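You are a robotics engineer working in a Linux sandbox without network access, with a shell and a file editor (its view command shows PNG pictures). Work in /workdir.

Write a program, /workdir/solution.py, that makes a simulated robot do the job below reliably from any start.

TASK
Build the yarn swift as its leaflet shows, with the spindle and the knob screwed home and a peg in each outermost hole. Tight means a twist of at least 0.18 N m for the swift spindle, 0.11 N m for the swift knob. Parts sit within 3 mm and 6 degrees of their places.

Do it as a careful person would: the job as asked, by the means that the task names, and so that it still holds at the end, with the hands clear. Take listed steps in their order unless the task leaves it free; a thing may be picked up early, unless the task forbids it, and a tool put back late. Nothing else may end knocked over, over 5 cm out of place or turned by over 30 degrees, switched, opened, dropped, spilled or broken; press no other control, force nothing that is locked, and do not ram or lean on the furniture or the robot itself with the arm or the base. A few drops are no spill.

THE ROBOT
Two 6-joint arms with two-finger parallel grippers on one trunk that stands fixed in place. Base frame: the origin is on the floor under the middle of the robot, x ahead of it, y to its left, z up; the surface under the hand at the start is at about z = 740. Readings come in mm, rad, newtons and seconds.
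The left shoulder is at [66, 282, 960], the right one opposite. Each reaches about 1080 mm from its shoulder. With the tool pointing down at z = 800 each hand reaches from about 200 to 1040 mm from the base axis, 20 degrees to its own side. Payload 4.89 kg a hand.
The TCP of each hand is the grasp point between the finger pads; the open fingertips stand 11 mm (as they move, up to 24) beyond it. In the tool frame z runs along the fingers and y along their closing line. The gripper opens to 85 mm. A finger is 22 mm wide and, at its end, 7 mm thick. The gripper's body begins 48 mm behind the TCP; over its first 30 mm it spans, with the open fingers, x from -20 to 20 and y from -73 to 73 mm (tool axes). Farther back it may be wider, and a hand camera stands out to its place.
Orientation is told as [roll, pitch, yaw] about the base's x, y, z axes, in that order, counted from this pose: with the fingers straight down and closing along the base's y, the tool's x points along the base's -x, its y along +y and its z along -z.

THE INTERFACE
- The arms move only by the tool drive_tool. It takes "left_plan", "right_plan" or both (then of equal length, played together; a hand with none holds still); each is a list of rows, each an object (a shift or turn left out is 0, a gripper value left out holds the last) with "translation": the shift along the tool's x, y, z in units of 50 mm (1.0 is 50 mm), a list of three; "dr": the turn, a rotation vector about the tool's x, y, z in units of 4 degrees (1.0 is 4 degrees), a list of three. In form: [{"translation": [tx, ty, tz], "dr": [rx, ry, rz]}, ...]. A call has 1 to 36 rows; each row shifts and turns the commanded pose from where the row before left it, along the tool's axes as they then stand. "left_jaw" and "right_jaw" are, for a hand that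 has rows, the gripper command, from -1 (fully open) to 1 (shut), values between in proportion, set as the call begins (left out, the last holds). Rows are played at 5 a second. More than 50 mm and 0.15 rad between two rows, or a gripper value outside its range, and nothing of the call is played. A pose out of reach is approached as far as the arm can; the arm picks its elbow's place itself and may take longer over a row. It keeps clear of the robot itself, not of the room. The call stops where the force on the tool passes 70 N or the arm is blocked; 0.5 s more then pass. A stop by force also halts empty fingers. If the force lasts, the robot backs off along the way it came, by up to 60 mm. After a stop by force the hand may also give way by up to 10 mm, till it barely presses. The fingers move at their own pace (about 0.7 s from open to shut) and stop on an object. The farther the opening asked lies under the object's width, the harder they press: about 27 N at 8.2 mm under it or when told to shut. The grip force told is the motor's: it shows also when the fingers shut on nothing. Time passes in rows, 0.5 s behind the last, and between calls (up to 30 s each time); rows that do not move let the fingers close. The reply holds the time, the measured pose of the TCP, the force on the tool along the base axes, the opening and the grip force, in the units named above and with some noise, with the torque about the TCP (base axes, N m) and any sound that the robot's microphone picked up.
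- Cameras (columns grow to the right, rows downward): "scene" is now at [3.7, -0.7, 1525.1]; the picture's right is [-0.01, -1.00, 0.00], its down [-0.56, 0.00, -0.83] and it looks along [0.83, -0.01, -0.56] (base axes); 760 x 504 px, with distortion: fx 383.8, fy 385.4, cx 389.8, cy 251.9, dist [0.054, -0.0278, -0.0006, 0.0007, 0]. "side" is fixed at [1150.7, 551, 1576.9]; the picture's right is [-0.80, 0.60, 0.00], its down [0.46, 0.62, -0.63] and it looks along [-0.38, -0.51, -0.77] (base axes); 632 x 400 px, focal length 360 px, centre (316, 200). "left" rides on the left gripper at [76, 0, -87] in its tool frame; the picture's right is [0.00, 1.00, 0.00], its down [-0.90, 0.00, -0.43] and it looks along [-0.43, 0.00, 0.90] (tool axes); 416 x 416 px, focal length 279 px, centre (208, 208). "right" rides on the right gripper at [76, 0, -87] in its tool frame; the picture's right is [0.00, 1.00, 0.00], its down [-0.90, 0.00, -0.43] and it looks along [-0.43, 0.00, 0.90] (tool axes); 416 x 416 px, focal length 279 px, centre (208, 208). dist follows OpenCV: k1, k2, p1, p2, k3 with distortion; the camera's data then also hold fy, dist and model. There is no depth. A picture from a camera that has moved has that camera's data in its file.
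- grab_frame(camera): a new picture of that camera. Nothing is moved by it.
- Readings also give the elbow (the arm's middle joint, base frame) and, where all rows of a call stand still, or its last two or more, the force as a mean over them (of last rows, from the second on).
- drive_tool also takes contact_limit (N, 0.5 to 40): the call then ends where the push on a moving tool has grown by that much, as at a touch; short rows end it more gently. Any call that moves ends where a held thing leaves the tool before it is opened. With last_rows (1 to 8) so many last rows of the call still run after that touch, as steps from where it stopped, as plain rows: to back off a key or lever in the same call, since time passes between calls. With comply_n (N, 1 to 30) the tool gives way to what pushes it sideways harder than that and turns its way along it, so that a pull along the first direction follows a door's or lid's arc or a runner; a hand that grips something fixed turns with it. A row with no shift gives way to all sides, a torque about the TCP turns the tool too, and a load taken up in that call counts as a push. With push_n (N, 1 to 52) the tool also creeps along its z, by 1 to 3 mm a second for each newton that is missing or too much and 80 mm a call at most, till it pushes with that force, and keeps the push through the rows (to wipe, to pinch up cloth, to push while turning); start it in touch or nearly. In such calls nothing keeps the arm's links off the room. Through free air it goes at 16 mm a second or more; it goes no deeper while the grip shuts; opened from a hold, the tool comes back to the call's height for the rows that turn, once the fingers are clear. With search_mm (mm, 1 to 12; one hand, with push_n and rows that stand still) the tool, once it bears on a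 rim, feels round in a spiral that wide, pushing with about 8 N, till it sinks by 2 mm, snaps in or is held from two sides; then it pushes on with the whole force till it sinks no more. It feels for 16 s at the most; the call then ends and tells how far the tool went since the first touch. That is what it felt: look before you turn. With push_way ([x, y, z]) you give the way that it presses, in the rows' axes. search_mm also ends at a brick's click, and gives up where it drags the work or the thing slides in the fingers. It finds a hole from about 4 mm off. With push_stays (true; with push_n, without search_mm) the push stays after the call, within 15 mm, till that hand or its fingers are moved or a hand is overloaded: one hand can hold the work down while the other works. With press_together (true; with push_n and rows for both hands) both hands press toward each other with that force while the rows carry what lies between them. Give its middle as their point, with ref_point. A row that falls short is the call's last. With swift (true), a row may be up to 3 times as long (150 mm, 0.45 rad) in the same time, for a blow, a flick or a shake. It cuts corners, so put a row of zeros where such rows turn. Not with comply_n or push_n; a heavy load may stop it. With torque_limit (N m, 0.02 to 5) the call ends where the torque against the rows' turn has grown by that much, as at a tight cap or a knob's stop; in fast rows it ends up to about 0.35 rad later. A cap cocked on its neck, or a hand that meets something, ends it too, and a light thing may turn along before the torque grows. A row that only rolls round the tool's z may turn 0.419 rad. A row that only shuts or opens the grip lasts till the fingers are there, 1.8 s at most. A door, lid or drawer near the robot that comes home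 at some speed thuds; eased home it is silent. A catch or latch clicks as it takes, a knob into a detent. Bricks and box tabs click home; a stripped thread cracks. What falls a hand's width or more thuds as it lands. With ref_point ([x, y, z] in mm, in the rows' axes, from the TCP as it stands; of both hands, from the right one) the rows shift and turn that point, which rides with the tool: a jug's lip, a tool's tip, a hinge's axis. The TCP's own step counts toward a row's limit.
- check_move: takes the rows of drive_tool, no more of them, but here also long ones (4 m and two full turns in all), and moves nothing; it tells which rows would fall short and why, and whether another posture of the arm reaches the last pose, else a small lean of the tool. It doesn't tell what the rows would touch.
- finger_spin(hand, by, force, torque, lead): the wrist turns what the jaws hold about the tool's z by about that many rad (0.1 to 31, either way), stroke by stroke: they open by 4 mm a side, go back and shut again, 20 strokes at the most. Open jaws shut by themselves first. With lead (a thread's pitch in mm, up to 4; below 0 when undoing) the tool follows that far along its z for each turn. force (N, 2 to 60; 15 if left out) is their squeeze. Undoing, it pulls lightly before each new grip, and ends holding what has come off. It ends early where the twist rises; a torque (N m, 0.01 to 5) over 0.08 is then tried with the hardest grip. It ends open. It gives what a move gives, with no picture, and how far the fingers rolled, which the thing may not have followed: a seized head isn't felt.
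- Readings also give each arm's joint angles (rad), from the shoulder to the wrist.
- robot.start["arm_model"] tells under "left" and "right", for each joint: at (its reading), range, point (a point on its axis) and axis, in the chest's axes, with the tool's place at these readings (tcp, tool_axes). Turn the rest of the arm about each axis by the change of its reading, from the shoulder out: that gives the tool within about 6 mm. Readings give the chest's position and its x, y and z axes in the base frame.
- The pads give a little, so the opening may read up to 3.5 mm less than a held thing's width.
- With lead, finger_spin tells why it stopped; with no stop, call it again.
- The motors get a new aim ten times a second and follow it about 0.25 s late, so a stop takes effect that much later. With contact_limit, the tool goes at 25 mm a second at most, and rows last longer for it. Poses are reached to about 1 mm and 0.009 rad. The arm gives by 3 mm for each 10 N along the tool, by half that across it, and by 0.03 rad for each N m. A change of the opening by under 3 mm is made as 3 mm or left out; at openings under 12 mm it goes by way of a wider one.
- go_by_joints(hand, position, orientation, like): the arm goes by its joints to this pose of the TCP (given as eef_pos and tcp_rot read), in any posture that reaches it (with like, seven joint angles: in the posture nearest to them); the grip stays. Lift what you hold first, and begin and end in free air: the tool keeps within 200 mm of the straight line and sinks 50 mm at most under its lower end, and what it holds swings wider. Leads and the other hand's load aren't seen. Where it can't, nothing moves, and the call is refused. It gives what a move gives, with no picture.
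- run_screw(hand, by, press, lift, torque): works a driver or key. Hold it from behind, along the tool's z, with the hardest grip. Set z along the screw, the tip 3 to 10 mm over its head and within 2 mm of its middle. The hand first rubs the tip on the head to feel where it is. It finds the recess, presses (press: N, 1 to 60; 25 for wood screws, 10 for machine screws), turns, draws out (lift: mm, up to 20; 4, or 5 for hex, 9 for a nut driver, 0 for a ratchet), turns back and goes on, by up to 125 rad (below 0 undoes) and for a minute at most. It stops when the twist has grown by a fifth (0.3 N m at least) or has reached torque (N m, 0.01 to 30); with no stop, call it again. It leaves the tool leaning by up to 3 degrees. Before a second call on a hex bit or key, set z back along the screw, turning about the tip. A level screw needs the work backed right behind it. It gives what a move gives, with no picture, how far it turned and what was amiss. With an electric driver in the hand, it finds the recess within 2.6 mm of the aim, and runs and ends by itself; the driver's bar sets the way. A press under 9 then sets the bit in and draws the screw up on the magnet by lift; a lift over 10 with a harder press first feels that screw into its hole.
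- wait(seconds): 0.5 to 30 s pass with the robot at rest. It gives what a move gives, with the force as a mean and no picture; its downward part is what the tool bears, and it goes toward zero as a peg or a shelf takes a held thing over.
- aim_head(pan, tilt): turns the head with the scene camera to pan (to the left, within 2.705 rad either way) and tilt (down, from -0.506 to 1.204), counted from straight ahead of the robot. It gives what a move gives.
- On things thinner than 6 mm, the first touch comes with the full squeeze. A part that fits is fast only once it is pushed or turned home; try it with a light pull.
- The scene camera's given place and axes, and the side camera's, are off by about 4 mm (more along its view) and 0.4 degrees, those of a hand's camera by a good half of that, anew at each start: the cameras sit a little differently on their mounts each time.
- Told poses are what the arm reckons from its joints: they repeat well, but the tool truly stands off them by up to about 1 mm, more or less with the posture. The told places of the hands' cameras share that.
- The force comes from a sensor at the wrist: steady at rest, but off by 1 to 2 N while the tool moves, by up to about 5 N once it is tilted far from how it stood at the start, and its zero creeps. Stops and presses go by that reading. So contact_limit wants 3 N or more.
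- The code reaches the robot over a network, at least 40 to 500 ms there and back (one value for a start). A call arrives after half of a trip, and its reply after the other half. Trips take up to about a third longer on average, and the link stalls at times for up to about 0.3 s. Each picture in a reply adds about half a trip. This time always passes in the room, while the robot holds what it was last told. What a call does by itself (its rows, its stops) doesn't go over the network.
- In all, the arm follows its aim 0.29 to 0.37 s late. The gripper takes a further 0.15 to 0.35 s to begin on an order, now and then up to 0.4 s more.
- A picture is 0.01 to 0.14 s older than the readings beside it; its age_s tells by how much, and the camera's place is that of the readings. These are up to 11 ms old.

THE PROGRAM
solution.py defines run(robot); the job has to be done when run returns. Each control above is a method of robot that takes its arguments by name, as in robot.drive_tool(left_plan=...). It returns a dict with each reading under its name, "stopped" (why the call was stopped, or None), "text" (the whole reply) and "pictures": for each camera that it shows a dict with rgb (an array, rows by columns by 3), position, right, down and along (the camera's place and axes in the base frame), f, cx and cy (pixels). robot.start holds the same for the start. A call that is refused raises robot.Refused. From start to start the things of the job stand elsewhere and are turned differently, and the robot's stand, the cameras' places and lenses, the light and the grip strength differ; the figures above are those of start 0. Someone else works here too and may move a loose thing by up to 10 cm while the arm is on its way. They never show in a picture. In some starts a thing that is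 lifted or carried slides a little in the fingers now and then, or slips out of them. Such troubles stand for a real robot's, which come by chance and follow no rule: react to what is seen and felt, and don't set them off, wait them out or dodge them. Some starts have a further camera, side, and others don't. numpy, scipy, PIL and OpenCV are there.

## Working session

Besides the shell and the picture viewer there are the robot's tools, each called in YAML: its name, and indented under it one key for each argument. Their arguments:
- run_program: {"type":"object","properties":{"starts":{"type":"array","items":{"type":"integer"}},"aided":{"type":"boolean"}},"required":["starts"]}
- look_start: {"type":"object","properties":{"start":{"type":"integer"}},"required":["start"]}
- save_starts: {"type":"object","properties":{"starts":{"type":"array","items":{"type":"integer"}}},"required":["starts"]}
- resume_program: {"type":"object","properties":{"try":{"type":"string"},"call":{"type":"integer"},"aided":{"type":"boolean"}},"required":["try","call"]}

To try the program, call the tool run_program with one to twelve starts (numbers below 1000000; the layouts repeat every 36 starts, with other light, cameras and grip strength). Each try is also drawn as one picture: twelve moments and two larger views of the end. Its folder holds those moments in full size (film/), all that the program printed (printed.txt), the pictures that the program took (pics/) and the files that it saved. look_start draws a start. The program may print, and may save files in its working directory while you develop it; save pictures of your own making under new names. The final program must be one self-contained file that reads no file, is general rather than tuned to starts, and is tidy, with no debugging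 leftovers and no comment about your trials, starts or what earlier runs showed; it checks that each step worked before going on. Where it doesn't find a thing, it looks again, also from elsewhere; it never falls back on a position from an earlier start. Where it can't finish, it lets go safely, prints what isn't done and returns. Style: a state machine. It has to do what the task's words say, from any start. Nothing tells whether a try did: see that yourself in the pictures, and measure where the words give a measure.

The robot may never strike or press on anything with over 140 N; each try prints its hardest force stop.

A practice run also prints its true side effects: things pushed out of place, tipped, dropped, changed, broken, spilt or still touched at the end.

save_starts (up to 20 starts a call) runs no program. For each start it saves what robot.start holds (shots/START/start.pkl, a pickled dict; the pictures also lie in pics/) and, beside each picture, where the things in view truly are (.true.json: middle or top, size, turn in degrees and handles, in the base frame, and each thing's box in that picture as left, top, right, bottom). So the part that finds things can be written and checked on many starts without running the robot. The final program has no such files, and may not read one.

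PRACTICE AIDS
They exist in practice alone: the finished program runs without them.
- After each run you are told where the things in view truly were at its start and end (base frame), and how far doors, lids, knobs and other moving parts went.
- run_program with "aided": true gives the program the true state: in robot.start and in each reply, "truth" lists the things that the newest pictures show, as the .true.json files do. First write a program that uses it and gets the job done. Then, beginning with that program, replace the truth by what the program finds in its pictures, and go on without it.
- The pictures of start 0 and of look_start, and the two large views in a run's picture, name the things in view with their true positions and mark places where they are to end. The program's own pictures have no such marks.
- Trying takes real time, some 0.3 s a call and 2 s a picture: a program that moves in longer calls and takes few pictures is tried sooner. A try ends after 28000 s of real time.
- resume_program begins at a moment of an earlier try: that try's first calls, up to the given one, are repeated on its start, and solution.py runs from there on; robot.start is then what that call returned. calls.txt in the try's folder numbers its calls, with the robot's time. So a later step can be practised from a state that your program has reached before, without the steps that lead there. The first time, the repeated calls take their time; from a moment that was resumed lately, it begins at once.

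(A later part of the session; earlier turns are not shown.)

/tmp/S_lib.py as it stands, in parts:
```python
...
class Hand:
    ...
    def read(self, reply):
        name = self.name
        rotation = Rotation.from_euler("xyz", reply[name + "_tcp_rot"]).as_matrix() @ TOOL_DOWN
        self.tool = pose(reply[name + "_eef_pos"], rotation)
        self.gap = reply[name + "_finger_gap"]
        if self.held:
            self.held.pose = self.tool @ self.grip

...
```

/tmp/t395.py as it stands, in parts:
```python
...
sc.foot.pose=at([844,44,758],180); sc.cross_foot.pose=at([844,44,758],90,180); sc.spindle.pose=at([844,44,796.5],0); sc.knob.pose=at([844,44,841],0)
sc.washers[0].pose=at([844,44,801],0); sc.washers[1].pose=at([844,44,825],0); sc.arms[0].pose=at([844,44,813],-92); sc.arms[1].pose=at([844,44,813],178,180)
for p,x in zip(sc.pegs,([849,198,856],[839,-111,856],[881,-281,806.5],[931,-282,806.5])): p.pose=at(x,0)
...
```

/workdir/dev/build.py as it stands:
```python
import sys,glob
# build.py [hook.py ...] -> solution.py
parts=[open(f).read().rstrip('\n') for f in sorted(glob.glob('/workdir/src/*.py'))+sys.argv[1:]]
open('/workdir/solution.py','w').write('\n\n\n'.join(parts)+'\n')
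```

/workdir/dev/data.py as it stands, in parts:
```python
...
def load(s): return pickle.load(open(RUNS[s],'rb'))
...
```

```bash
cd /workdir; export OMP_NUM_THREADS=1 OPENBLAS_NUM_THREADS=1; sed -i 's/at(\[844,44,813\],178,180)/at([844,44,813],-2,180)/' /tmp/t395.py; python /tmp/t395.py
```

```text
[ 881.  -281.   806.5] [998.9  38.6 856.5]
right 2.56269225559808 -45.0 29.7 end [ 839.5 -292.1  861.5] [ 0.7  0.2 -0.7] cam [ 728.2 -322.   869.3]
[array([ 839.5, -292.1,  909. ]), array([ 839.5, -292.1,  861.5])]
1 [ 885.3 -279.1  909. ] [ 0.3  0.1 -0.9] roll -26 stretch 673 side 0.06 links peg5 17 236 all 25
2 [ 880.2 -280.5  909. ] [ 0.3  0.1 -0.9] roll -21 stretch 655 side 0.07 links peg5 17 239 all 25
3 [ 875.1 -282.   909. ] [ 0.4  0.1 -0.9] roll -17 stretch 638 side 0.09 links peg5 17 242 all 25
4 [ 870.  -283.4  909. ] [ 0.4  0.1 -0.9] roll -12 stretch 622 side 0.11 links peg6 21 245 all 25
5 [ 864.9 -284.9  909. ] [ 0.5  0.1 -0.9] roll -8 stretch 606 side 0.13 links peg holder12 18 246 all 25
6 [ 859.8 -286.3  909. ] [ 0.5  0.1 -0.8] roll -4 stretch 590 side 0.15 links peg holder12 18 238 all 25
7 [ 854.7 -287.8  909. ] [ 0.6  0.1 -0.8] roll 1 stretch 575 side 0.17 links peg holder12 18 229 all 25
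8 [ 849.7 -289.2  909. ] [ 0.6  0.2 -0.8] roll 5 stretch 561 side 0.20 links peg holder12 18 222 all 25
9 [ 844.6 -290.7  909. ] [ 0.7  0.2 -0.7] roll 10 stretch 548 side 0.22 links peg holder12 18 214 all 25
10 [ 839.5 -292.1  909. ] [ 0.7  0.2 -0.7] roll 14 stretch 535 side 0.24 links board13 18 205 all 25
11 [ 839.5 -292.1  909. ] [ 0.7  0.2 -0.7] roll 14 stretch 535 side 0.24 links board13 18 205 all 25
12 [ 839.5 -292.1  885.2] [ 0.7  0.2 -0.7] roll 14 stretch 533 side 0.24 links board13 18 182 all 25
13 [ 839.5 -292.1  861.5] [ 0.7  0.2 -0.7] roll 14 stretch 532 side 0.24 links board13 18 159 all 16
14 [ 839.5 -292.1  861.5] [ 0.7  0.2 -0.7] roll 14 stretch 532 side 0.24 links board13 18 159 all 16
actual later pre-grasp [ 838.9 -280.5  861.8] [ 0.7 -0.  -0.7]
```

```bash
cd /workdir; cat > /tmp/probe.py <<'E'
def run(robot):
    print('\n'.join(l for l in robot.start['text'].split('\n') if not l.startswith(('left_', 'chest'))))
    robot.grab_frame(camera='right'); robot.grab_frame(camera='scene'); robot.grab_frame(camera='left')
E
python dev/build.py /tmp/probe.py
```

```text
(no output)
```

resume_program:
  try: "043_start395"
  call: 391

```text
start 395: the program ran to its end; ended at 1154 s after 3 calls; force stops 0; side effects: airer is still touched; picture: runs/044_start395/film.png
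truly, at the start (base frame, mm): swift foot middle [749.0, 50.0, 758.0], turned -175.0 degrees; cross foot middle [831.0, -201.0, 758.0], turned 0.0 degrees; nylon washer middle [772.0, 127.0, 753.0], turned -135.0 degrees; nylon washer middle [909.0, 103.0, 753.0], turned 61.0 degrees; swift arm middle [865.0, 241.0, 757.0], turned -160.0 degrees; swift arm middle [834.0, 384.0, 757.0], turned 0.0 degrees; yarn peg middle [781.0, -281.0, 806.0], turned -90.0 degrees; yarn peg middle [831.0, -281.0, 806.0], turned -90.0 degrees; yarn peg middle [881.0, -281.0, 806.0], turned -90.0 degrees; yarn peg middle [931.0, -282.0, 806.0], turned -90.0 degrees; swift spindle middle [790.0, -132.0, 764.0], turned -25.0 degrees; swift knob middle [782.0, -31.0, 760.0], turned 39.0 degrees; peg holder middle [831.0, -281.0, 760.0], turned -90.0 degrees; yarn swift project board middle [832.0, 54.0, 744.0], turned -90.0 degrees
truly, at the end (base frame, mm): swift foot middle [844.0, 44.0, 758.0], turned 180.0 degrees; cross foot middle [844.0, 44.0, 758.0], turned 90.0 degrees; nylon washer middle [844.0, 44.0, 825.0], turned -143.0 degrees; nylon washer middle [844.0, 44.0, 801.0], turned 57.0 degrees; swift arm middle [844.0, 43.0, 813.0], turned 178.0 degrees; swift arm middle [844.0, 44.0, 813.0], turned -92.0 degrees; yarn peg middle [849.0, 198.0, 856.0], turned -62.0 degrees; yarn peg middle [840.0, -111.0, 856.0], turned -72.0 degrees; yarn peg middle [882.0, -281.0, 806.0], turned -90.0 degrees; yarn peg middle [932.0, -281.0, 806.0], turned -90.0 degrees; swift spindle middle [844.0, 44.0, 796.0], turned -73.0 degrees; swift knob middle [844.0, 44.0, 841.0], turned 46.0 degrees; peg holder middle [832.0, -281.0, 760.0], turned -90.0 degrees; yarn swift project board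 middle [833.0, 54.0, 744.0], turned -90.0 degrees
time: 1153.5
right_eef_pos: [931.6, -322.7, 882.3]
right_tcp_rot: [0.002, -0.78, 1.567]
right_wrist_force: [2.0, 0.5, -1.6]
right_wrist_torque: [0.09, 0.2, 0.2]
right_finger_gap: 30.0
right_gripper_force: 0.1
right_joint angles: [-0.237, 1.112, 0.0, 0.641, 1.525, 0.817, -1.895]
right_elbow: [432.1, -502.8, 1148.0]
right joints allow a turn about the tool's z of: [4.887, -1.047]
the right forearm leant on something, up to 34 N
head pan, tilt: [-0.002, 0.752]
stops so far: 1
stopped in row 27 (right hand): the arm was blocked; the commanded pose is now the measured one
```

```bash
cd /workdir; python dev/build.py; ls runs/044_start395/pics; python - <<'E'
import glob,cv2,numpy as np
fs=sorted(glob.glob('runs/044_start395/pics/*.png'))[-3:]
ims=[cv2.imread(f) for f in fs]
cv2.imwrite('view/m.png',np.hstack([cv2.resize(i,(int(i.shape[1]*600/i.shape[0]),600)) for i in ims if i.shape[1]>500]+[cv2.resize(ims[0],(600,600))]))
E
```

```text
440_right.json
440_right.png
441_scene.json
441_scene.png
442_left.json
442_left.png
```

```bash
cd /workdir; python - <<'E'
import cv2,numpy as np,json
a=cv2.imread('runs/044_start395/pics/441_scene.png'); print(open('runs/044_start395/pics/441_scene.json').read())
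cv2.imwrite('view/m.png',cv2.resize(a,None,fx=2,fy=2,interpolation=cv2.INTER_CUBIC))
E
ls runs/044_start395 runs/043_start395/pics | grep -v "_left\|_right"; python - <<'E'
import json
T=json.load(open('/workdir/shots/200/pics/000_scene.true.json')); T=T['things'] if isinstance(T,dict) else T
print([t['name'] for t in T])
E
```

```text
{"position": [-2.3, 0.2, 1511.0], "right": [-0.0009, -1.0, 0.0002], "down": [-0.683, 0.0005, -0.7304], "along": [0.7304, -0.0008, -0.683], "f": 352.9, "cx": 389.8, "cy": 251.9, "fy": 354.3, "dist": [0.054, -0.0278, -0.0006, 0.0007, 0], "model": "radial", "age_s": 0.025}
runs/043_start395/pics:
000_scene.json
000_scene.png
000_side.json
000_side.png
005_scene.json
005_scene.png

runs/044_start395:
calls.txt
film
film.png
pics
printed.txt
solution.py
['swift foot', 'cross foot', 'nylon washer', 'nylon washer', 'swift arm', 'swift arm', 'yarn peg', 'yarn peg', 'yarn peg', 'yarn peg', 'swift spindle', 'swift knob', 'peg holder', 'yarn swift project board']
```

View /workdir/view/m.png

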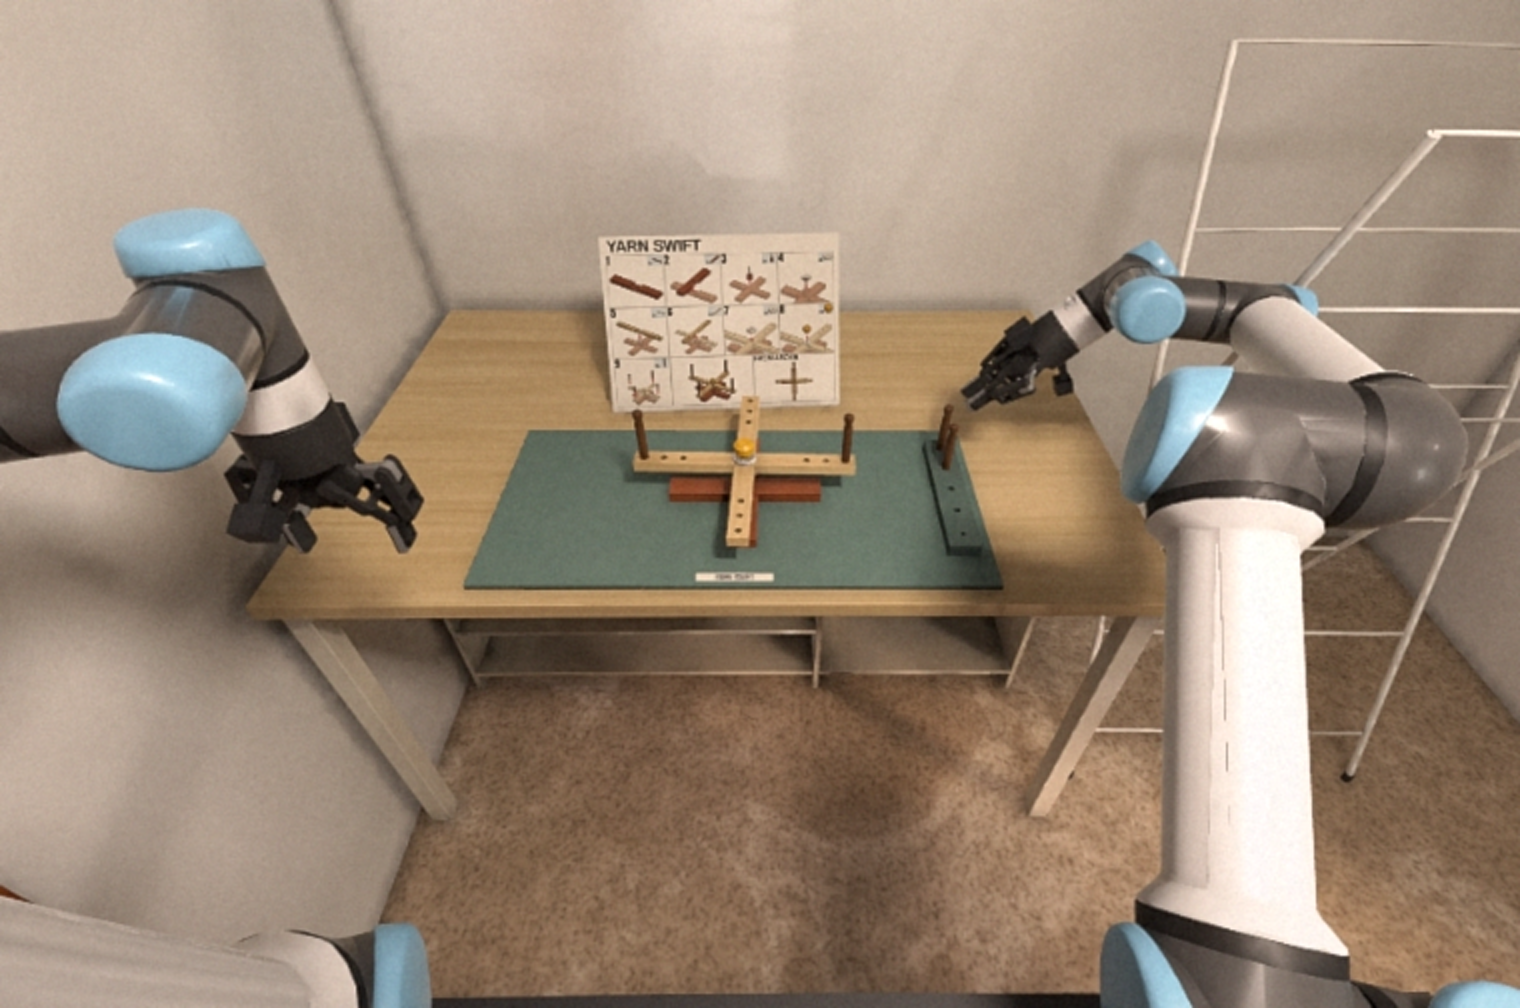

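```bash
cd /workdir; ls; wc -l src/*.py solution.py; cat src/f_planning.py
```

```text
__pycache__
dev
pics
runs
shots
solution.py
src
start0
view
   161 src/a_geometry.py
   113 src/b_parts.py
   207 src/c_arm.py
   298 src/d_pictures.py
   286 src/e_finding.py
   483 src/f_planning.py
   502 src/g_skills.py
   409 src/h_job.py
  2473 solution.py
  4932 total
# --------------------------------------------------------------------------
# The scene, and planning grips and paths in it
# --------------------------------------------------------------------------

APPROACH = 45.0  # the straight stretch before a grip and after letting go
CARRY_HEIGHT = 38.0
CROSSWISE = pose(rotation=turn(UP * np.pi / 2)) @ FLIP


class Scene:
    """Where everything is believed to be. A pose of None means that it has to be looked for."""

    def __init__(self):
        self.board = Part("board", BOARD, pose((800, 100, BOARD_TOP - BOARD_SIZE[2] / 2)))
        self.holder, self.leaflet = Part("peg holder", HOLDER), Part("leaflet", LEAFLET)
        self.foot, self.cross_foot = Part("swift foot", SWIFT_FOOT), Part("cross foot", CROSS_FOOT)
        self.spindle, self.knob = Part("spindle", SPINDLE), Part("knob", KNOB)
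        self.arms = [Part("arm", ARM) for _ in range(2)]
        self.washers = [Part("washer", WASHER) for _ in range(2)]
        self.pegs = [Part("peg", PEG) for _ in range(4)]
        self.parts = [self.foot, self.cross_foot, *self.arms, *self.pegs, self.spindle, *self.washers, self.knob]
        self.built = []  # the parts that are in their places
        self.site = None  # the swift foot's place

    def things(self, *without):
        everything = [*self.parts, self.holder, self.board, self.leaflet]
        return [thing for thing in everything if thing.pose is not None and thing not in without]

    def loose(self):
        return [part for part in self.parts if part not in self.built]

    def in_holder(self, part):
        return part.shape is PEG and part.axis[2] > 0.95 and self.holder.distance(part.position - 42 * UP) < 0

    def room_at_site(self, site, shape, points):
        """How much nearer than it should a loose part (its points) is to where the swift will stand."""
        local = np.abs((points - site[..., None, :3, 3]) @ site[..., :3, :3])[..., :2]
        along, across = local.max(-1), local.min(-1)
        reach, margin = (172, 16) if shape in (WASHER, KNOB, PEG) else (120, 28)
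        return np.hypot(np.maximum(along - reach, 0), np.maximum(across - 20, 0)).min(-1) - margin

    def room_for_swift(self, part):
        site = self.foot.pose if self.built else self.site
        return self.room_at_site(site, part.shape, carry(part.pose, part.shape.surface))

    def in_the_way(self, but):
        """The loose parts that lie where the swift is to stand, and a knob that lies so that it could roll off."""
        parts = [part for part in self.loose() if part is not but and not self.in_holder(part)
                 and (self.room_for_swift(part) < 0 or part is self.knob and abs(part.axis[2]) < 0.5)]
        return sorted(parts, key=lambda part: part is not self.knob)

    def choose_site(self):
        """A place on the board that both hands reach well and that calls for the least clearing."""
        sites = np.array([self.board.pose @ pose((x, y, 13.5), turn(UP * yaw * DEG))
                          for x, y, yaw in grid(range(-80, 41, 10), range(-130, 131, 10), range(0, 90, 15))])
        ends = carry(inverse(self.board.pose) @ sites, grid((-120, 120), (-20, 20), [0]))
        ends = np.concatenate([ends, carry(inverse(self.board.pose) @ sites @ CROSSWISE,
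                                           grid((-120, 120), (-20, 20), [0]))], 1)
        sites = sites[np.all(np.abs(ends[..., :2]) < BOARD_SIZE[:2] / 2 - 8, (1, 2))]
        spots = carry(sites, np.vstack([[0, 0, 90], ring(PEG_RADIUS, 100, 4)]))
        tools = moved(np.broadcast_to(pose(rotation=TOOL_DOWN), (*spots.shape[:2], 4, 4)), spots)
        left, right = ((np.maximum(Posture(side, tools).stretch - 700, 0) / 110) ** 2 for side in (1, -1))
        cost = 2 * np.minimum(left, right)[:, 0] + 0.3 * (left + right)[:, 0] + np.minimum(left, right).mean(1)
        for part in self.loose():
            if part.shape is PEG:
                cost += np.maximum(225 - norm(sites[:, :2, 3] - part.position[:2]), 0) / 15
            elif part is not self.foot:
                room = self.room_at_site(sites, part.shape, carry(part.pose, part.shape.surface))
                cost += np.where(room < 4, 3.0 if part.shape.is_bar else 2.0, 0.5 * np.exp(-np.abs(room) / 15))
        cost += 20 * (self.room_at_site(sites, HOLDER, carry(self.holder.pose, HOLDER.surface)) < 10)
        sites = [sites[cost.argmin()] @ pose(rotation=turn(UP * quarter * np.pi / 2)) for quarter in range(4)]
        self.site = max(sites, key=lambda site: site[:3, 0] @ self.foot.pose[:3, 0])

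    def ways_out(self, part):
        """The level shifts that bring the part into the open, best first. A long part goes along or across itself."""
        count = 4 if part.shape.radius > 30 else 16
        shifts = np.vstack([[0, 0, 0], *(ring(length, 0, count) for length in (30, 60, 95, 130))])
        shifts = shifts @ turn(UP * bearing(part.lengthwise)).T
        points = carry(part.pose, part.shape.surface[::2]) + 4 * UP
        ways = points + np.linspace(0, 1, 12)[:, None, None] * shifts[:, None, None]
        room = clearance(ways, 0.0, self.things(part), 3.0)
        spots = part.position + shifts
        around = np.min([other.distance(ways[:, -1] + UP * rise) - rise / 2
                         for other in self.things(part, self.board) for rise in (0, 50)], 0)
        reach = np.min([norm(spots[:, :2] - [60, 420 * side]) for side in (1, -1)], 0)
        edge = (BOARD_SIZE[:2] / 2 - np.abs(carry(inverse(self.board.pose), spots)[:, :2])).min(-1)
        costs = (2 * np.exp(-around / 25).mean(-1) + np.maximum(reach - 820, 0) / 60 + 0.5 * np.exp(-edge / 25)
                 + norm(shifts) / 1500)
        costs[(room.min(-1) < room[0, 0] - 0.5) | (edge < min(edge[0] - 3, 20))] = np.inf
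        return [shifts[i] for i in np.argsort(costs) if i and np.isfinite(costs[i])]

    def free_places(self, part, rotation):
        """A few poses, well apart, for putting the part aside turned like this: [(pose, cost)]."""
        spots = carry(self.board.pose, grid(range(-140, 141, 20), range(-340, 341, 20), [0])) * [1, 1, 0]
        poses = moved(np.broadcast_to(laid(part.shape, (0, 0), rotation, BOARD_TOP), (len(spots), 4, 4)), spots)
        points = carry(poses, part.shape.surface[::3])
        local = carry(inverse(self.board.pose), points.reshape(-1, 3)).reshape(points.shape)
        edge = (BOARD_SIZE[:2] / 2 - np.abs(local[..., :2])).min((1, 2)) + 60 * part.shape.is_bar
        room = np.min([other.distance(points).min(-1) for other in self.things(part, self.board)], 0)
        if part is not self.foot:
            site = self.foot.pose if self.built else self.site
            room = np.minimum(room, self.room_at_site(site, part.shape, points) + 5)
        reach = sum(np.maximum(norm(spots[:, :2] - [60, 420 * side]) - 850, 0) for side in (1, -1))
        way = norm((spots - part.position)[:, :2])
        costs = 2 * np.exp(-room / 30) + 2 * np.exp(-edge / 25) + reach / 100 + way / 600
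        costs[(room < 12) | (edge < 15)] = np.inf
        places = []
        while len(places) < 4 and np.isfinite(costs.min()):
            places.append((poses[costs.argmin()], costs.min()))
            costs[norm(spots - spots[costs.argmin()]) < 110] = np.inf
        return places


@dataclass
class Grip:
    """A part's pose in the tool frame, and its width between the pads."""
    at: np.ndarray
    width: float
    cost: float
    lean: float


@dataclass
class Move:
    """A hand takes a part by a grip, opened by so much, and brings it to a goal."""
    hand: Hand
    part: Part
    grip: Grip
    opening: float
    goal: np.ndarray
    cost: float


def grip_at(tip, along, closing, width, cost, lean):
    """The grip whose fingers point along and end at tip, all in the part's frame."""
    return Grip(inverse(pose(tip - along * fingertip(width), axes(along, np.cross(closing, along)))), width, cost, lean)


def bar_grips(shape, rotation, leans=(0, 8, -8, 18, -18, 30, -30)):
    """The grips from above on a bar that is turned like this."""
    size, upright = shape.size, 2 if abs(rotation[2, 2]) > abs(rotation[2, 1]) else 1
    upper, closing = np.eye(3)[upright] * np.sign(rotation[2, upright]), np.eye(3)[3 - upright]
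    deep = min(size[upright] - 2.5, 16)
    if upright == 1:
        holds = [(36, deep, 0), (60, deep, 1)]
    elif upper[2] > 0:
        holds = [(0, deep, 0), (20, deep - 2, 1), (45, deep - 4, 2), (70, deep - 4, 3)]
    else:
        holds = [(0, 9, 0), (35, deep - 2, 1), (60, deep - 4, 2)]
    return [grip_at(AHEAD * place + upper * (size[upright] / 2 - depth + 11 * np.sin(abs(lean))),
                    turn(closing * lean) @ -upper, way * closing, size[3 - upright], cost + abs(lean), lean)
            for offset, depth, cost in holds for place in {offset, -offset}
            for lean in np.array(leans) * DEG for way in (1, -1)]


def round_grips(shape, rotation):
    """The grips from above, across the band, on a round part that is turned like this."""
    (low, high, width), axis = shape.band, rotation[:, 2]
    band = np.linspace(low, high, 29)[:, None] * UP
    level = bearing(rotation.T @ np.cross(axis, UP if abs(axis[2]) < 0.999 else AHEAD))
    tilt = angle_between(axis, UP) / DEG
    leans = np.unique(np.append(np.arange(-180, 180, 15), [8, -8, tilt, -tilt]).round()) * DEG
    stations = {PEG: (12, 0), SPINDLE: (-14.5, -10)}.get(shape, ((low + high) / 2,))
    grips = []
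    for lean in leans:
        closings = [heading(level + i * 15 * DEG) for i in range(24)]
        closings = [closing for closing in closings if abs(rotation[2] @ closing) < 0.45
                    and rotation[2] @ turn(closing * lean) @ UP > 0.68]
        offsets = (0,) if not lean else (0, 5, -5, 8, -8) if shape is WASHER else (0, 5, -5)
        for station, depth, offset in grid(stations, (24, 14, 9, 6, 2.5, 1, 0), offsets) if closings else ():
            along = turn(LEFT * lean) @ -UP
            tip = UP * station + along * depth + np.cross(LEFT, along) * offset
            grip = grip_at(tip, along, LEFT, width, 0, lean)
            touch = carry(grip.at, band) - UP * fingertip(width)
            overlap = (high - low) * np.mean((np.abs(touch[:, 0]) < 10) & (touch[:, 2] < 0) & (touch[:, 2] > -36))
            bulk = gripper_spheres(width)
            bulk = bulk[bulk[:, 3] > 0]
            if overlap > 4 and (shape.distance(carry(inverse(grip.at), bulk[:, :3])) - bulk[:, 3]).min() > 2:
                cost = (1.5 * (1 - min(overlap, 24) / min(high - low, 24)) + abs(offset) / 25
                        + 0.03 * max(8 - depth, 0) + 0.01 * abs(station - stations[0]))
                grips += [Grip(grip.at @ pose(rotation=turn(UP * (np.pi / 2 - bearing(closing)))), width,
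                               cost + 2 * abs(rotation[2] @ closing), lean) for closing in closings]
    return grips


def end_grips(part):
    """The grips on the end faces of a lying spindle, knob or washer, for where its band is blocked."""
    if part.shape not in (SPINDLE, KNOB, WASHER) or abs(part.axis[2]) > 0.3:
        return []
    heights = np.concatenate([body.corners[:, 2] for body, colour in part.shape.bodies if colour != "steel"])
    middle, upper = UP * (heights.min() + heights.max()) / 2, unit(part.pose[2, :3] * [1, 1, 0])
    return [grip_at(middle + (5.5 if part.shape is SPINDLE else -3) * outward, -outward, way * UP,
                    np.ptp(heights), 1 + abs(lean), lean)
            for lean in np.array([0, 15, -15, 30, -30]) * DEG for outward in [turn(UP * lean) @ upper]
            for way in (1, -1)]


def grips_on(part):
    return (bar_grips if part.shape.is_bar else round_grips)(part.shape, part.pose[:3, :3])


def goals_at(shape, places):
    """All the poses that are as good as these for a part of this shape; both are lists of (pose, cost)."""
    count = 2 if shape.is_bar else 24
    return [(at @ pose(rotation=turn(UP * 2 * np.pi * i / count)), cost) for at, cost in places for i in range(count)]


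class Planner:
    def __init__(self, scene, hands):
        self.scene, self.hands = scene, hands
        self.tried = []  # (hand, tool pose) of each grip and hold so far

    def other(self, hand):
        return self.hands[hand is self.hands[0]]

    def room(self, hand, tools, gap, *without):
        return clearance(*hand.spheres(tools, gap), self.scene.things(*without), 25.0)

    def staleness(self, hand, tools):
        """A cost on poses that the hand has tried before, so that a new try goes another way."""
        return sum(1.5 * ((norm(tools[:, :3, 3] - tool[:3, 3]) < 20) & (norm(tools[:, :3, 0] - tool[:3, 0]) < 0.4))
                   for who, tool in self.tried if who is hand)

    def cramp(self, hand, tools, gap, width, part):
        """The cost of the tight places for fingers that come to these poses and shut; inf where they can't."""
        tools = np.asarray(tools)
        ways = np.stack([backed(tools, back) for back in (0, 9, 20, 32, APPROACH)], 1)
        lifts = np.stack([moved(tools, UP * rise) for rise in (0, CARRY_HEIGHT / 2, CARRY_HEIGHT)], 1)
        sides = np.minimum(self.room(hand, ways, gap, part, self.scene.board).min(-1),
                           self.room(hand, lifts, width, part, self.scene.board).min(-1))
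        below = clearance(*hand.spheres(tools, width), [self.scene.board], 25.0)
        possible = (np.minimum(sides, below) > 0.9) & Posture(hand.side, ways).reachable.all(-1)
        possible &= self.clears_other(hand, moved(tools, UP * APPROACH))
        return np.where(possible, np.exp(-sides / 4) + 0.5 * np.exp(-below / 2), np.inf)

    def picks(self, hand, part, grips, onward):
        """The grips by which the hand can take the part, cheapest first with their onward costs.

        Yields (least cost in all, cost of the pick, grip, opening).
        """
        tools = np.array([part.pose @ inverse(grip.at) for grip in grips])
        costs = Posture(hand.side, tools).strain() + [grip.cost for grip in grips] + self.staleness(hand, tools)
        least = costs + onward
        order = [i for i in np.argsort(least) if np.isfinite(least[i])]
        for start in range(0, len(order), 40):
            batch, width = order[start:start + 40], grips[0].width
            cramps = np.array([self.cramp(hand, tools[batch], width + extra, width, part) + penalty
                               for extra, penalty in ((16, 0), (8, 0.5))])
            for i, cramp in zip(batch, cramps.T):
                if np.isfinite(cramp.min()):
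                    yield least[i], costs[i] + cramp.min(), grips[i], width + (16, 8)[cramp.argmin()]

    @staticmethod
    def goal_costs(hand, part, grip, goals, rise):
        """The tool poses for a part that is held by this grip at the goals, and what each costs the arm."""
        tools = np.array([goal for goal, _ in goals]) @ inverse(grip.at)
        costs = Posture(hand.side, tools).strain() + [cost for _, cost in goals]
        costs += 3 * np.abs(tools[:, 2, 1]) * (not part.shape.is_bar)
        costs[~Posture(hand.side, moved(tools, UP * rise)).reachable | (tools[:, 2, 2] > -0.66)] = np.inf
        return tools, costs

    def delivery(self, hand, part, grip, goals, rise, roll):
        """The cheapest of the goals (pose, cost) for a part that is held by this grip: (cost, pose)."""
        tools, costs = self.goal_costs(hand, part, grip, goals, rise)
        costs += 0.15 * np.abs(Posture(hand.side, tools).roll - roll)
        order = [i for i in np.argsort(costs)[:24] if np.isfinite(costs[i])]
        if not order:
            return np.inf, None
        above = np.stack([moved(tools[order], UP * height) for height in np.arange(10, rise + 10, 12)], 1)
        costs = costs[order] + self.cramp(hand, tools[order], grip.width + 10, grip.width, part)
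        costs[self.room(hand, above, grip.width, part).min(-1) < 2] = np.inf
        return costs.min(), goals[order[costs.argmin()]][0]

    def move(self, part, goals, rise, grips, hands=None):
        """The best way to bring a part by one of the grips down onto one of the goals from this height, or None."""
        best = Move(None, part, None, 0, None, np.inf)
        kinds = [tuple(grip.at[:3, 2:].round(2).flat) for grip in grips]  # alike but for a turn about the part's axis
        for hand in (hands or self.hands) if grips and goals else []:
            onward = {kind: self.goal_costs(hand, part, grip, goals, rise)[1].min()
                      for kind, grip in dict(zip(kinds, grips)).items()}
            picks = self.picks(hand, part, grips, [onward[kind] for kind in kinds])
            for least, cost, grip, opening in itertools.islice(picks, 50):
                if least >= best.cost:
                    break
                roll = Posture(hand.side, part.pose @ inverse(grip.at)).roll
                rest, goal = self.delivery(hand, part, grip, goals, rise, roll)
                if cost + rest < best.cost:
                    best = Move(hand, part, grip, opening, goal, cost + rest)
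        return best if best.hand else None

    def handover(self, part, goals):
        """Two moves that turn a bar over: one hand holds it upright, the other takes it by the other face."""
        here, shape, options = part.pose, part.shape, []
        for giver, end, shift in itertools.product(self.hands, (1, -1), (0, 150, -150)):
            taker, face = self.other(giver), LEFT * giver.side * np.sign(here[2, 2])
            upright = pose((self.scene.board.position[0] - 90, shift, 900 + shape.size[0] / 2), axes(face, UP * end))
            part.pose = here
            give = self.move(part, [(upright, 0)], 10, bar_grips(shape, here[:3, :3], (45, -45)), [giver])
            if give:
                tool, part.pose = upright @ inverse(give.grip.at), upright
                grips = [grip for grip in bar_grips(shape, goals[0][0][:3, :3], (45, -45))
                         for other in [upright @ inverse(grip.at)] if abs(other[2, 3] - tool[2, 3]) > 50
                         and self.apart(taker, other, grip.width + 16, giver.spheres(tool, grip.width)) > 14]
                take = self.move(part, goals, CARRY_HEIGHT, grips, [taker])
                options += [(give.cost + take.cost, (give, take))] if take else []
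        part.pose = here
        return min(options, key=first, default=(0, None))[1]

    def hindrance(self, part):
        """A loose part that leans on this one, or else the nearest that may keep the fingers from it."""
        raised = np.vstack([carry(moved(part.pose, UP * rise), part.shape.surface) for rise in (5, 15, 30)])
        rooms = {other: min(other.distance(raised).min(),
                            min(Part("", part.shape, moved(part.pose, UP * rise)).distance(
                                carry(other.pose, other.shape.surface)).min() for rise in (5, 15, 30)))
                 for other in self.scene.loose() if other is not part and not self.scene.in_holder(other)}
        return min(rooms.items(), key=lambda item: item[1], default=(None, np.inf))

    @staticmethod
    def pushes(part, way):
        """Poses of the shut fingers just behind the part; and for a washer, with a corner hooked into its hole."""
        points, gripper = carry(part.pose, part.shape.surface), gripper_spheres(0.0)
        behind = part.middle + way * ((points - part.middle) @ way).min()
        square = [turn(UP * (bearing(way) + quarter * np.pi / 2)) @ TOOL_DOWN for quarter in range(4)]
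        leans = [np.eye(3)] + [turn(tilt) for lean in (20, 40) for tilt in ring(lean * DEG, 0, 8)]
        tools = np.array([touching(np.append(behind[:2], height), lean @ rotation) for rotation in square
                          for height in (points[:, 2].min() + 2.5, part.middle[2]) for lean in leans])
        for _ in range(20):
            touches = (part.distance(carry(tools, gripper[:, :3])) - gripper[:, 3]).min(-1) < 3.5
            tools = moved(tools, -1.5 * way * touches[:, None])
        hooks = [touching(part.position + 1.5 * UP + 2 * way,
                          turn(np.cross(UP, way) * lean * DEG) @ turn(UP * np.pi / 4) @ rotation)
                 for rotation in square for lean in (35, 45) if part.shape is WASHER]
        return np.array([*tools, *hooks])

    def shove(self, part):
        """How shut fingers can push the part into the open: (hand, their first pose, their shift), or None."""
        for shift in self.scene.ways_out(part):
            tools, options = self.pushes(part, unit(shift)), []
            ways = np.stack([backed(tools, back) for back in (0, 10, 25, APPROACH)]
                            + [moved(tools, share * shift) for share in np.linspace(0.2, 1, 5)], 1)
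            for hand in self.hands:
                costs = Posture(hand.side, ways).strain().max(-1) + self.staleness(hand, tools)
                fit_for_it = np.isfinite(costs) & (self.room(hand, tools, 0.0, part) > 1.5)
                for cost, way in zip(costs[fit_for_it], ways[fit_for_it]):
                    room = min(self.room(hand, way, 0.0, part).min(), self.room(hand, way[1:4], 0.0).min())
                    if room > 1.5 and self.clears_other(hand, way[3]):
                        options.append((cost + np.exp(-room / 5), hand, way[0], shift))
            if options:
                return min(options, key=first)[1:]
        return None

    def apart(self, hand, tools, gap, spheres):
        """The room between the hand's arm at these poses and those spheres."""
        points, radii = hand.spheres(tools, gap)
        mine, theirs = (np.flatnonzero((r > 0) | (np.arange(len(r)) % 7 == 0)) for r in (radii, spheres[1]))
        points, radii = points[..., mine, :], radii[mine]
        room = np.full(points.shape[:-2], 100.0)
        low, high = points.reshape(-1, 3).min(0) - 170, points.reshape(-1, 3).max(0) + 170
        for middle, radius in zip(spheres[0][theirs], spheres[1][theirs]):
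            if np.all((middle > low) & (middle < high)):
                room = np.minimum(room, (norm(points - middle) - radii).min(-1) - radius)
        return room

    def clears_other(self, hand, tools):
        """Whether the hand at these poses keeps away from where the other one is parked."""
        other = self.other(hand)
        return self.apart(hand, tools, WIDEST, other.spheres(other.rest, WIDEST)) > 22

    def is_clear(self, hand, tool):
        """Whether the hand, with what it holds, has room at this pose."""
        points = carry(tool @ hand.grip, hand.held.shape.surface)
        return min(self.room(hand, tool, hand.gap, hand.held),
                   clearance(points, 0.0, self.scene.things(hand.held))) > 12 and self.clears_other(hand, tool)

    @staticmethod
    def routes(hand, end):
        """Yields (margin, waypoints): over ever greater heights, and at last with a detour at either end."""
        start = hand.aim

        def over(a, b, rise, pull=0):
            height = max(a[2, 3], b[2, 3]) + rise
            inward = unit(-a[:3, 3] * [1, 1, 0]), unit([60, 420 * hand.side, 0] - b[:3, 3] * [1, 1, 0])
            return [a, *(moved(at, UP * (height - at[2, 3]) + pull * way) for at, way in zip((a, b), inward)), b, end]

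        for margin in (12.0, 5.0):
            yield margin, [end]
            for rise, pull in grid((0, 20, 45, 75, 110, 150, 200), (0, 70)):
                yield margin, over(start, end, rise, pull)
        outs = [start, backed(start, 60), *(moved(start, shift) for shift in ring(35, 0, 8))]
        for margin, rise, a, b in itertools.product((5.0, 2.0), (45, 110, 170), outs, (end, backed(end, 60))):
            yield margin, over(a, b, rise)

    def path(self, hand, end, gap):
        """Waypoints of the lowest clear way to a tool pose, or None."""
        start, held = hand.aim, hand.held
        for margin, route in self.routes(hand, end):
            route = [w for w, before in zip(route, [start] + route) if np.abs(w - before).max() > 1e-6] or [end]
            tools = [start]
            for waypoint in route:
                tools += sweep(hand.side, tools[-1], waypoint, 12, 0.06)
            tools = np.array(tools)
            posture = Posture(hand.side, tools)
            if not np.all(posture.reachable | (posture.stretch <= posture.stretch[0]) & ~posture.reachable[0]):
                continue
            room = self.room(hand, tools, gap, held)
            if held:
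                room = np.minimum(room, clearance(carry(tools @ hand.grip, held.shape.surface), 0.0,
                                                  self.scene.things(held), 25.0))
            room = np.minimum(room, self.apart(hand, tools, gap, self.other(hand).spheres()) - 8)
            needed = margin
            for i in (0, -1):
                away = norm(tools[:, :2, 3] - tools[i, :2, 3]) + 100 * norm(tools[:, :3, 0] - tools[i, :3, 0])
                needed = np.minimum(needed, min(room[i], margin) - 1.5 + 0.3 * away)
            if np.all(room >= needed) and room[-1] > 0:
                return route
        return None

    def viewpoints(self, hand, points, distance, count, without=(), slant=0.0):
        """Tool poses, far apart, from which the hand's camera sees these points: (cost, poses)."""
        middle = points.mean(0)
        outward = unit((middle - [60, 420 * hand.side, 0]) * [1, 1, 0])
        ray = CAMERA_MOUNT[:3, :3] @ [0, np.sin(slant), np.cos(slant)]
        tools, costs = [], []
        for azimuth, lean, scale in grid(range(-180, 180, 30), (0, 15, 30), (1, 1.25, 1.6)):
            rotation = turn(np.cross(outward, UP) * lean * DEG) @ turn(UP * azimuth * DEG) @ TOOL_DOWN
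            tools.append(pose(middle - rotation @ (CAMERA_MOUNT[:3, 3] + ray * distance * scale), rotation))
            costs.append(1.5 * (scale - 1) + abs(azimuth) / 900)
        tools = np.array(tools)
        eyes = (tools @ CAMERA_MOUNT)[:, :3, 3]
        steps = np.cumsum(np.linspace(3, 10, 20))
        rays = points[:, None] + steps[:, None] * unit(eyes[:, None] - points)[:, :, None]
        local = (points - eyes[:, None]) @ (tools @ CAMERA_MOUNT)[:, :3, :3]
        right, down = np.moveaxis(local[..., :2] / local[..., 2:], -1, 0)
        hidden = ((clearance(rays, 0.0, self.scene.things(*without), 1.0) < 0)
                  | (np.abs(right) > 0.7) | (down < -0.7) | (down > 0.3))
        costs = costs + Posture(hand.side, tools).strain() + 4 * hidden.mean(-1)
        costs[(self.room(hand, tools, WIDEST) < 14) | ~self.clears_other(hand, tools)] = np.inf
        chosen, total = [], 0.0
        for _ in range(count):
            best = costs.argmin()
            chosen.append(tools[best])
            total += costs[best]
            costs = costs + 3 * np.maximum(1 - angle_between(eyes - middle, eyes[best] - middle) / (45 * DEG), 0)
        rolls = Posture(hand.side, chosen).roll
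        order = np.argsort(rolls * np.sign(rolls.mean() - Posture(hand.side, hand.aim).roll + 1e-6))
        return total, [chosen[i] for i in order]

    def hold(self, hand, screwing):
        """Where the shut hand can press a foot down while the other hand spins at that pose: (cost, pose)."""
        foot, tools = self.scene.foot.pose, []
        for quarter, azimuth, lean, roll in grid(range(4), (0, 45, -45, 75, -75, 90, -90), (45, 52, 58), range(4)):
            outward = foot[:3, :3] @ heading(quarter * np.pi / 2)
            away = turn(UP * azimuth * DEG) @ outward
            along = -away * np.sin(lean * DEG) - UP * np.cos(lean * DEG)
            spot = foot[:3, 3] + 103 * outward + 13 * np.sin(azimuth * DEG) * np.cross(UP, outward) + 9 * UP
            tools.append(touching(spot, axes(along, away) @ turn(UP * roll * np.pi / 2)))
        tools = np.array(tools)
        tools = tools[Posture(hand.side, tools).reachable & Posture(hand.side, backed(tools, 70)).reachable]
        if not len(tools):
            return np.inf, None
        spinning = self.other(hand).spheres([screwing @ pose(rotation=turn(UP * i * np.pi / 6)) for i in range(12)], 50)
        spinning = spinning[0].reshape(-1, 3), np.tile(spinning[1], 12)
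        ways = np.stack([backed(moved(tools, 4 * UP), back) for back in (-4, 10, 25, 45, 70)], 1)
        room = np.minimum(self.room(hand, ways, 0.0, self.scene.foot, self.scene.cross_foot).min(-1),
                          self.apart(hand, tools, 0.0, spinning) - 6)
        posture = Posture(hand.side, tools)
        sideways = np.sum(tools[:, :3, 2] * posture.across, -1)
        costs = np.where(room > 3, posture.strain() + 4 * np.exp(-room / 8) + 2 * sideways ** 4, np.inf)
        costs = costs + self.staleness(hand, tools)
        return costs.min(), tools[costs.argmin()]

    def turning(self, arms, change):
        """A hand and a pose from which it can grip one of the arms and turn them like this."""
        options = []
        for hand, arm, place, way in itertools.product(self.hands, arms, (85, -85), (1, -1)):
            tool = pose(arm.position + place * arm.pose[:3, 0] + UP * (fingertip(30) - 4),
                        axes(-UP, way * arm.pose[:3, 0]))
            cost = Posture(hand.side, [tool, change @ tool]).strain().sum() + self.cramp(hand, [tool], 46, 30, arm)[0]
            options.append((cost, hand, tool))
        cost, hand, tool = min(options, key=first)
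        if not np.isfinite(cost):
            raise Setback("there is no room to turn the arms")
        return hand, tool
```

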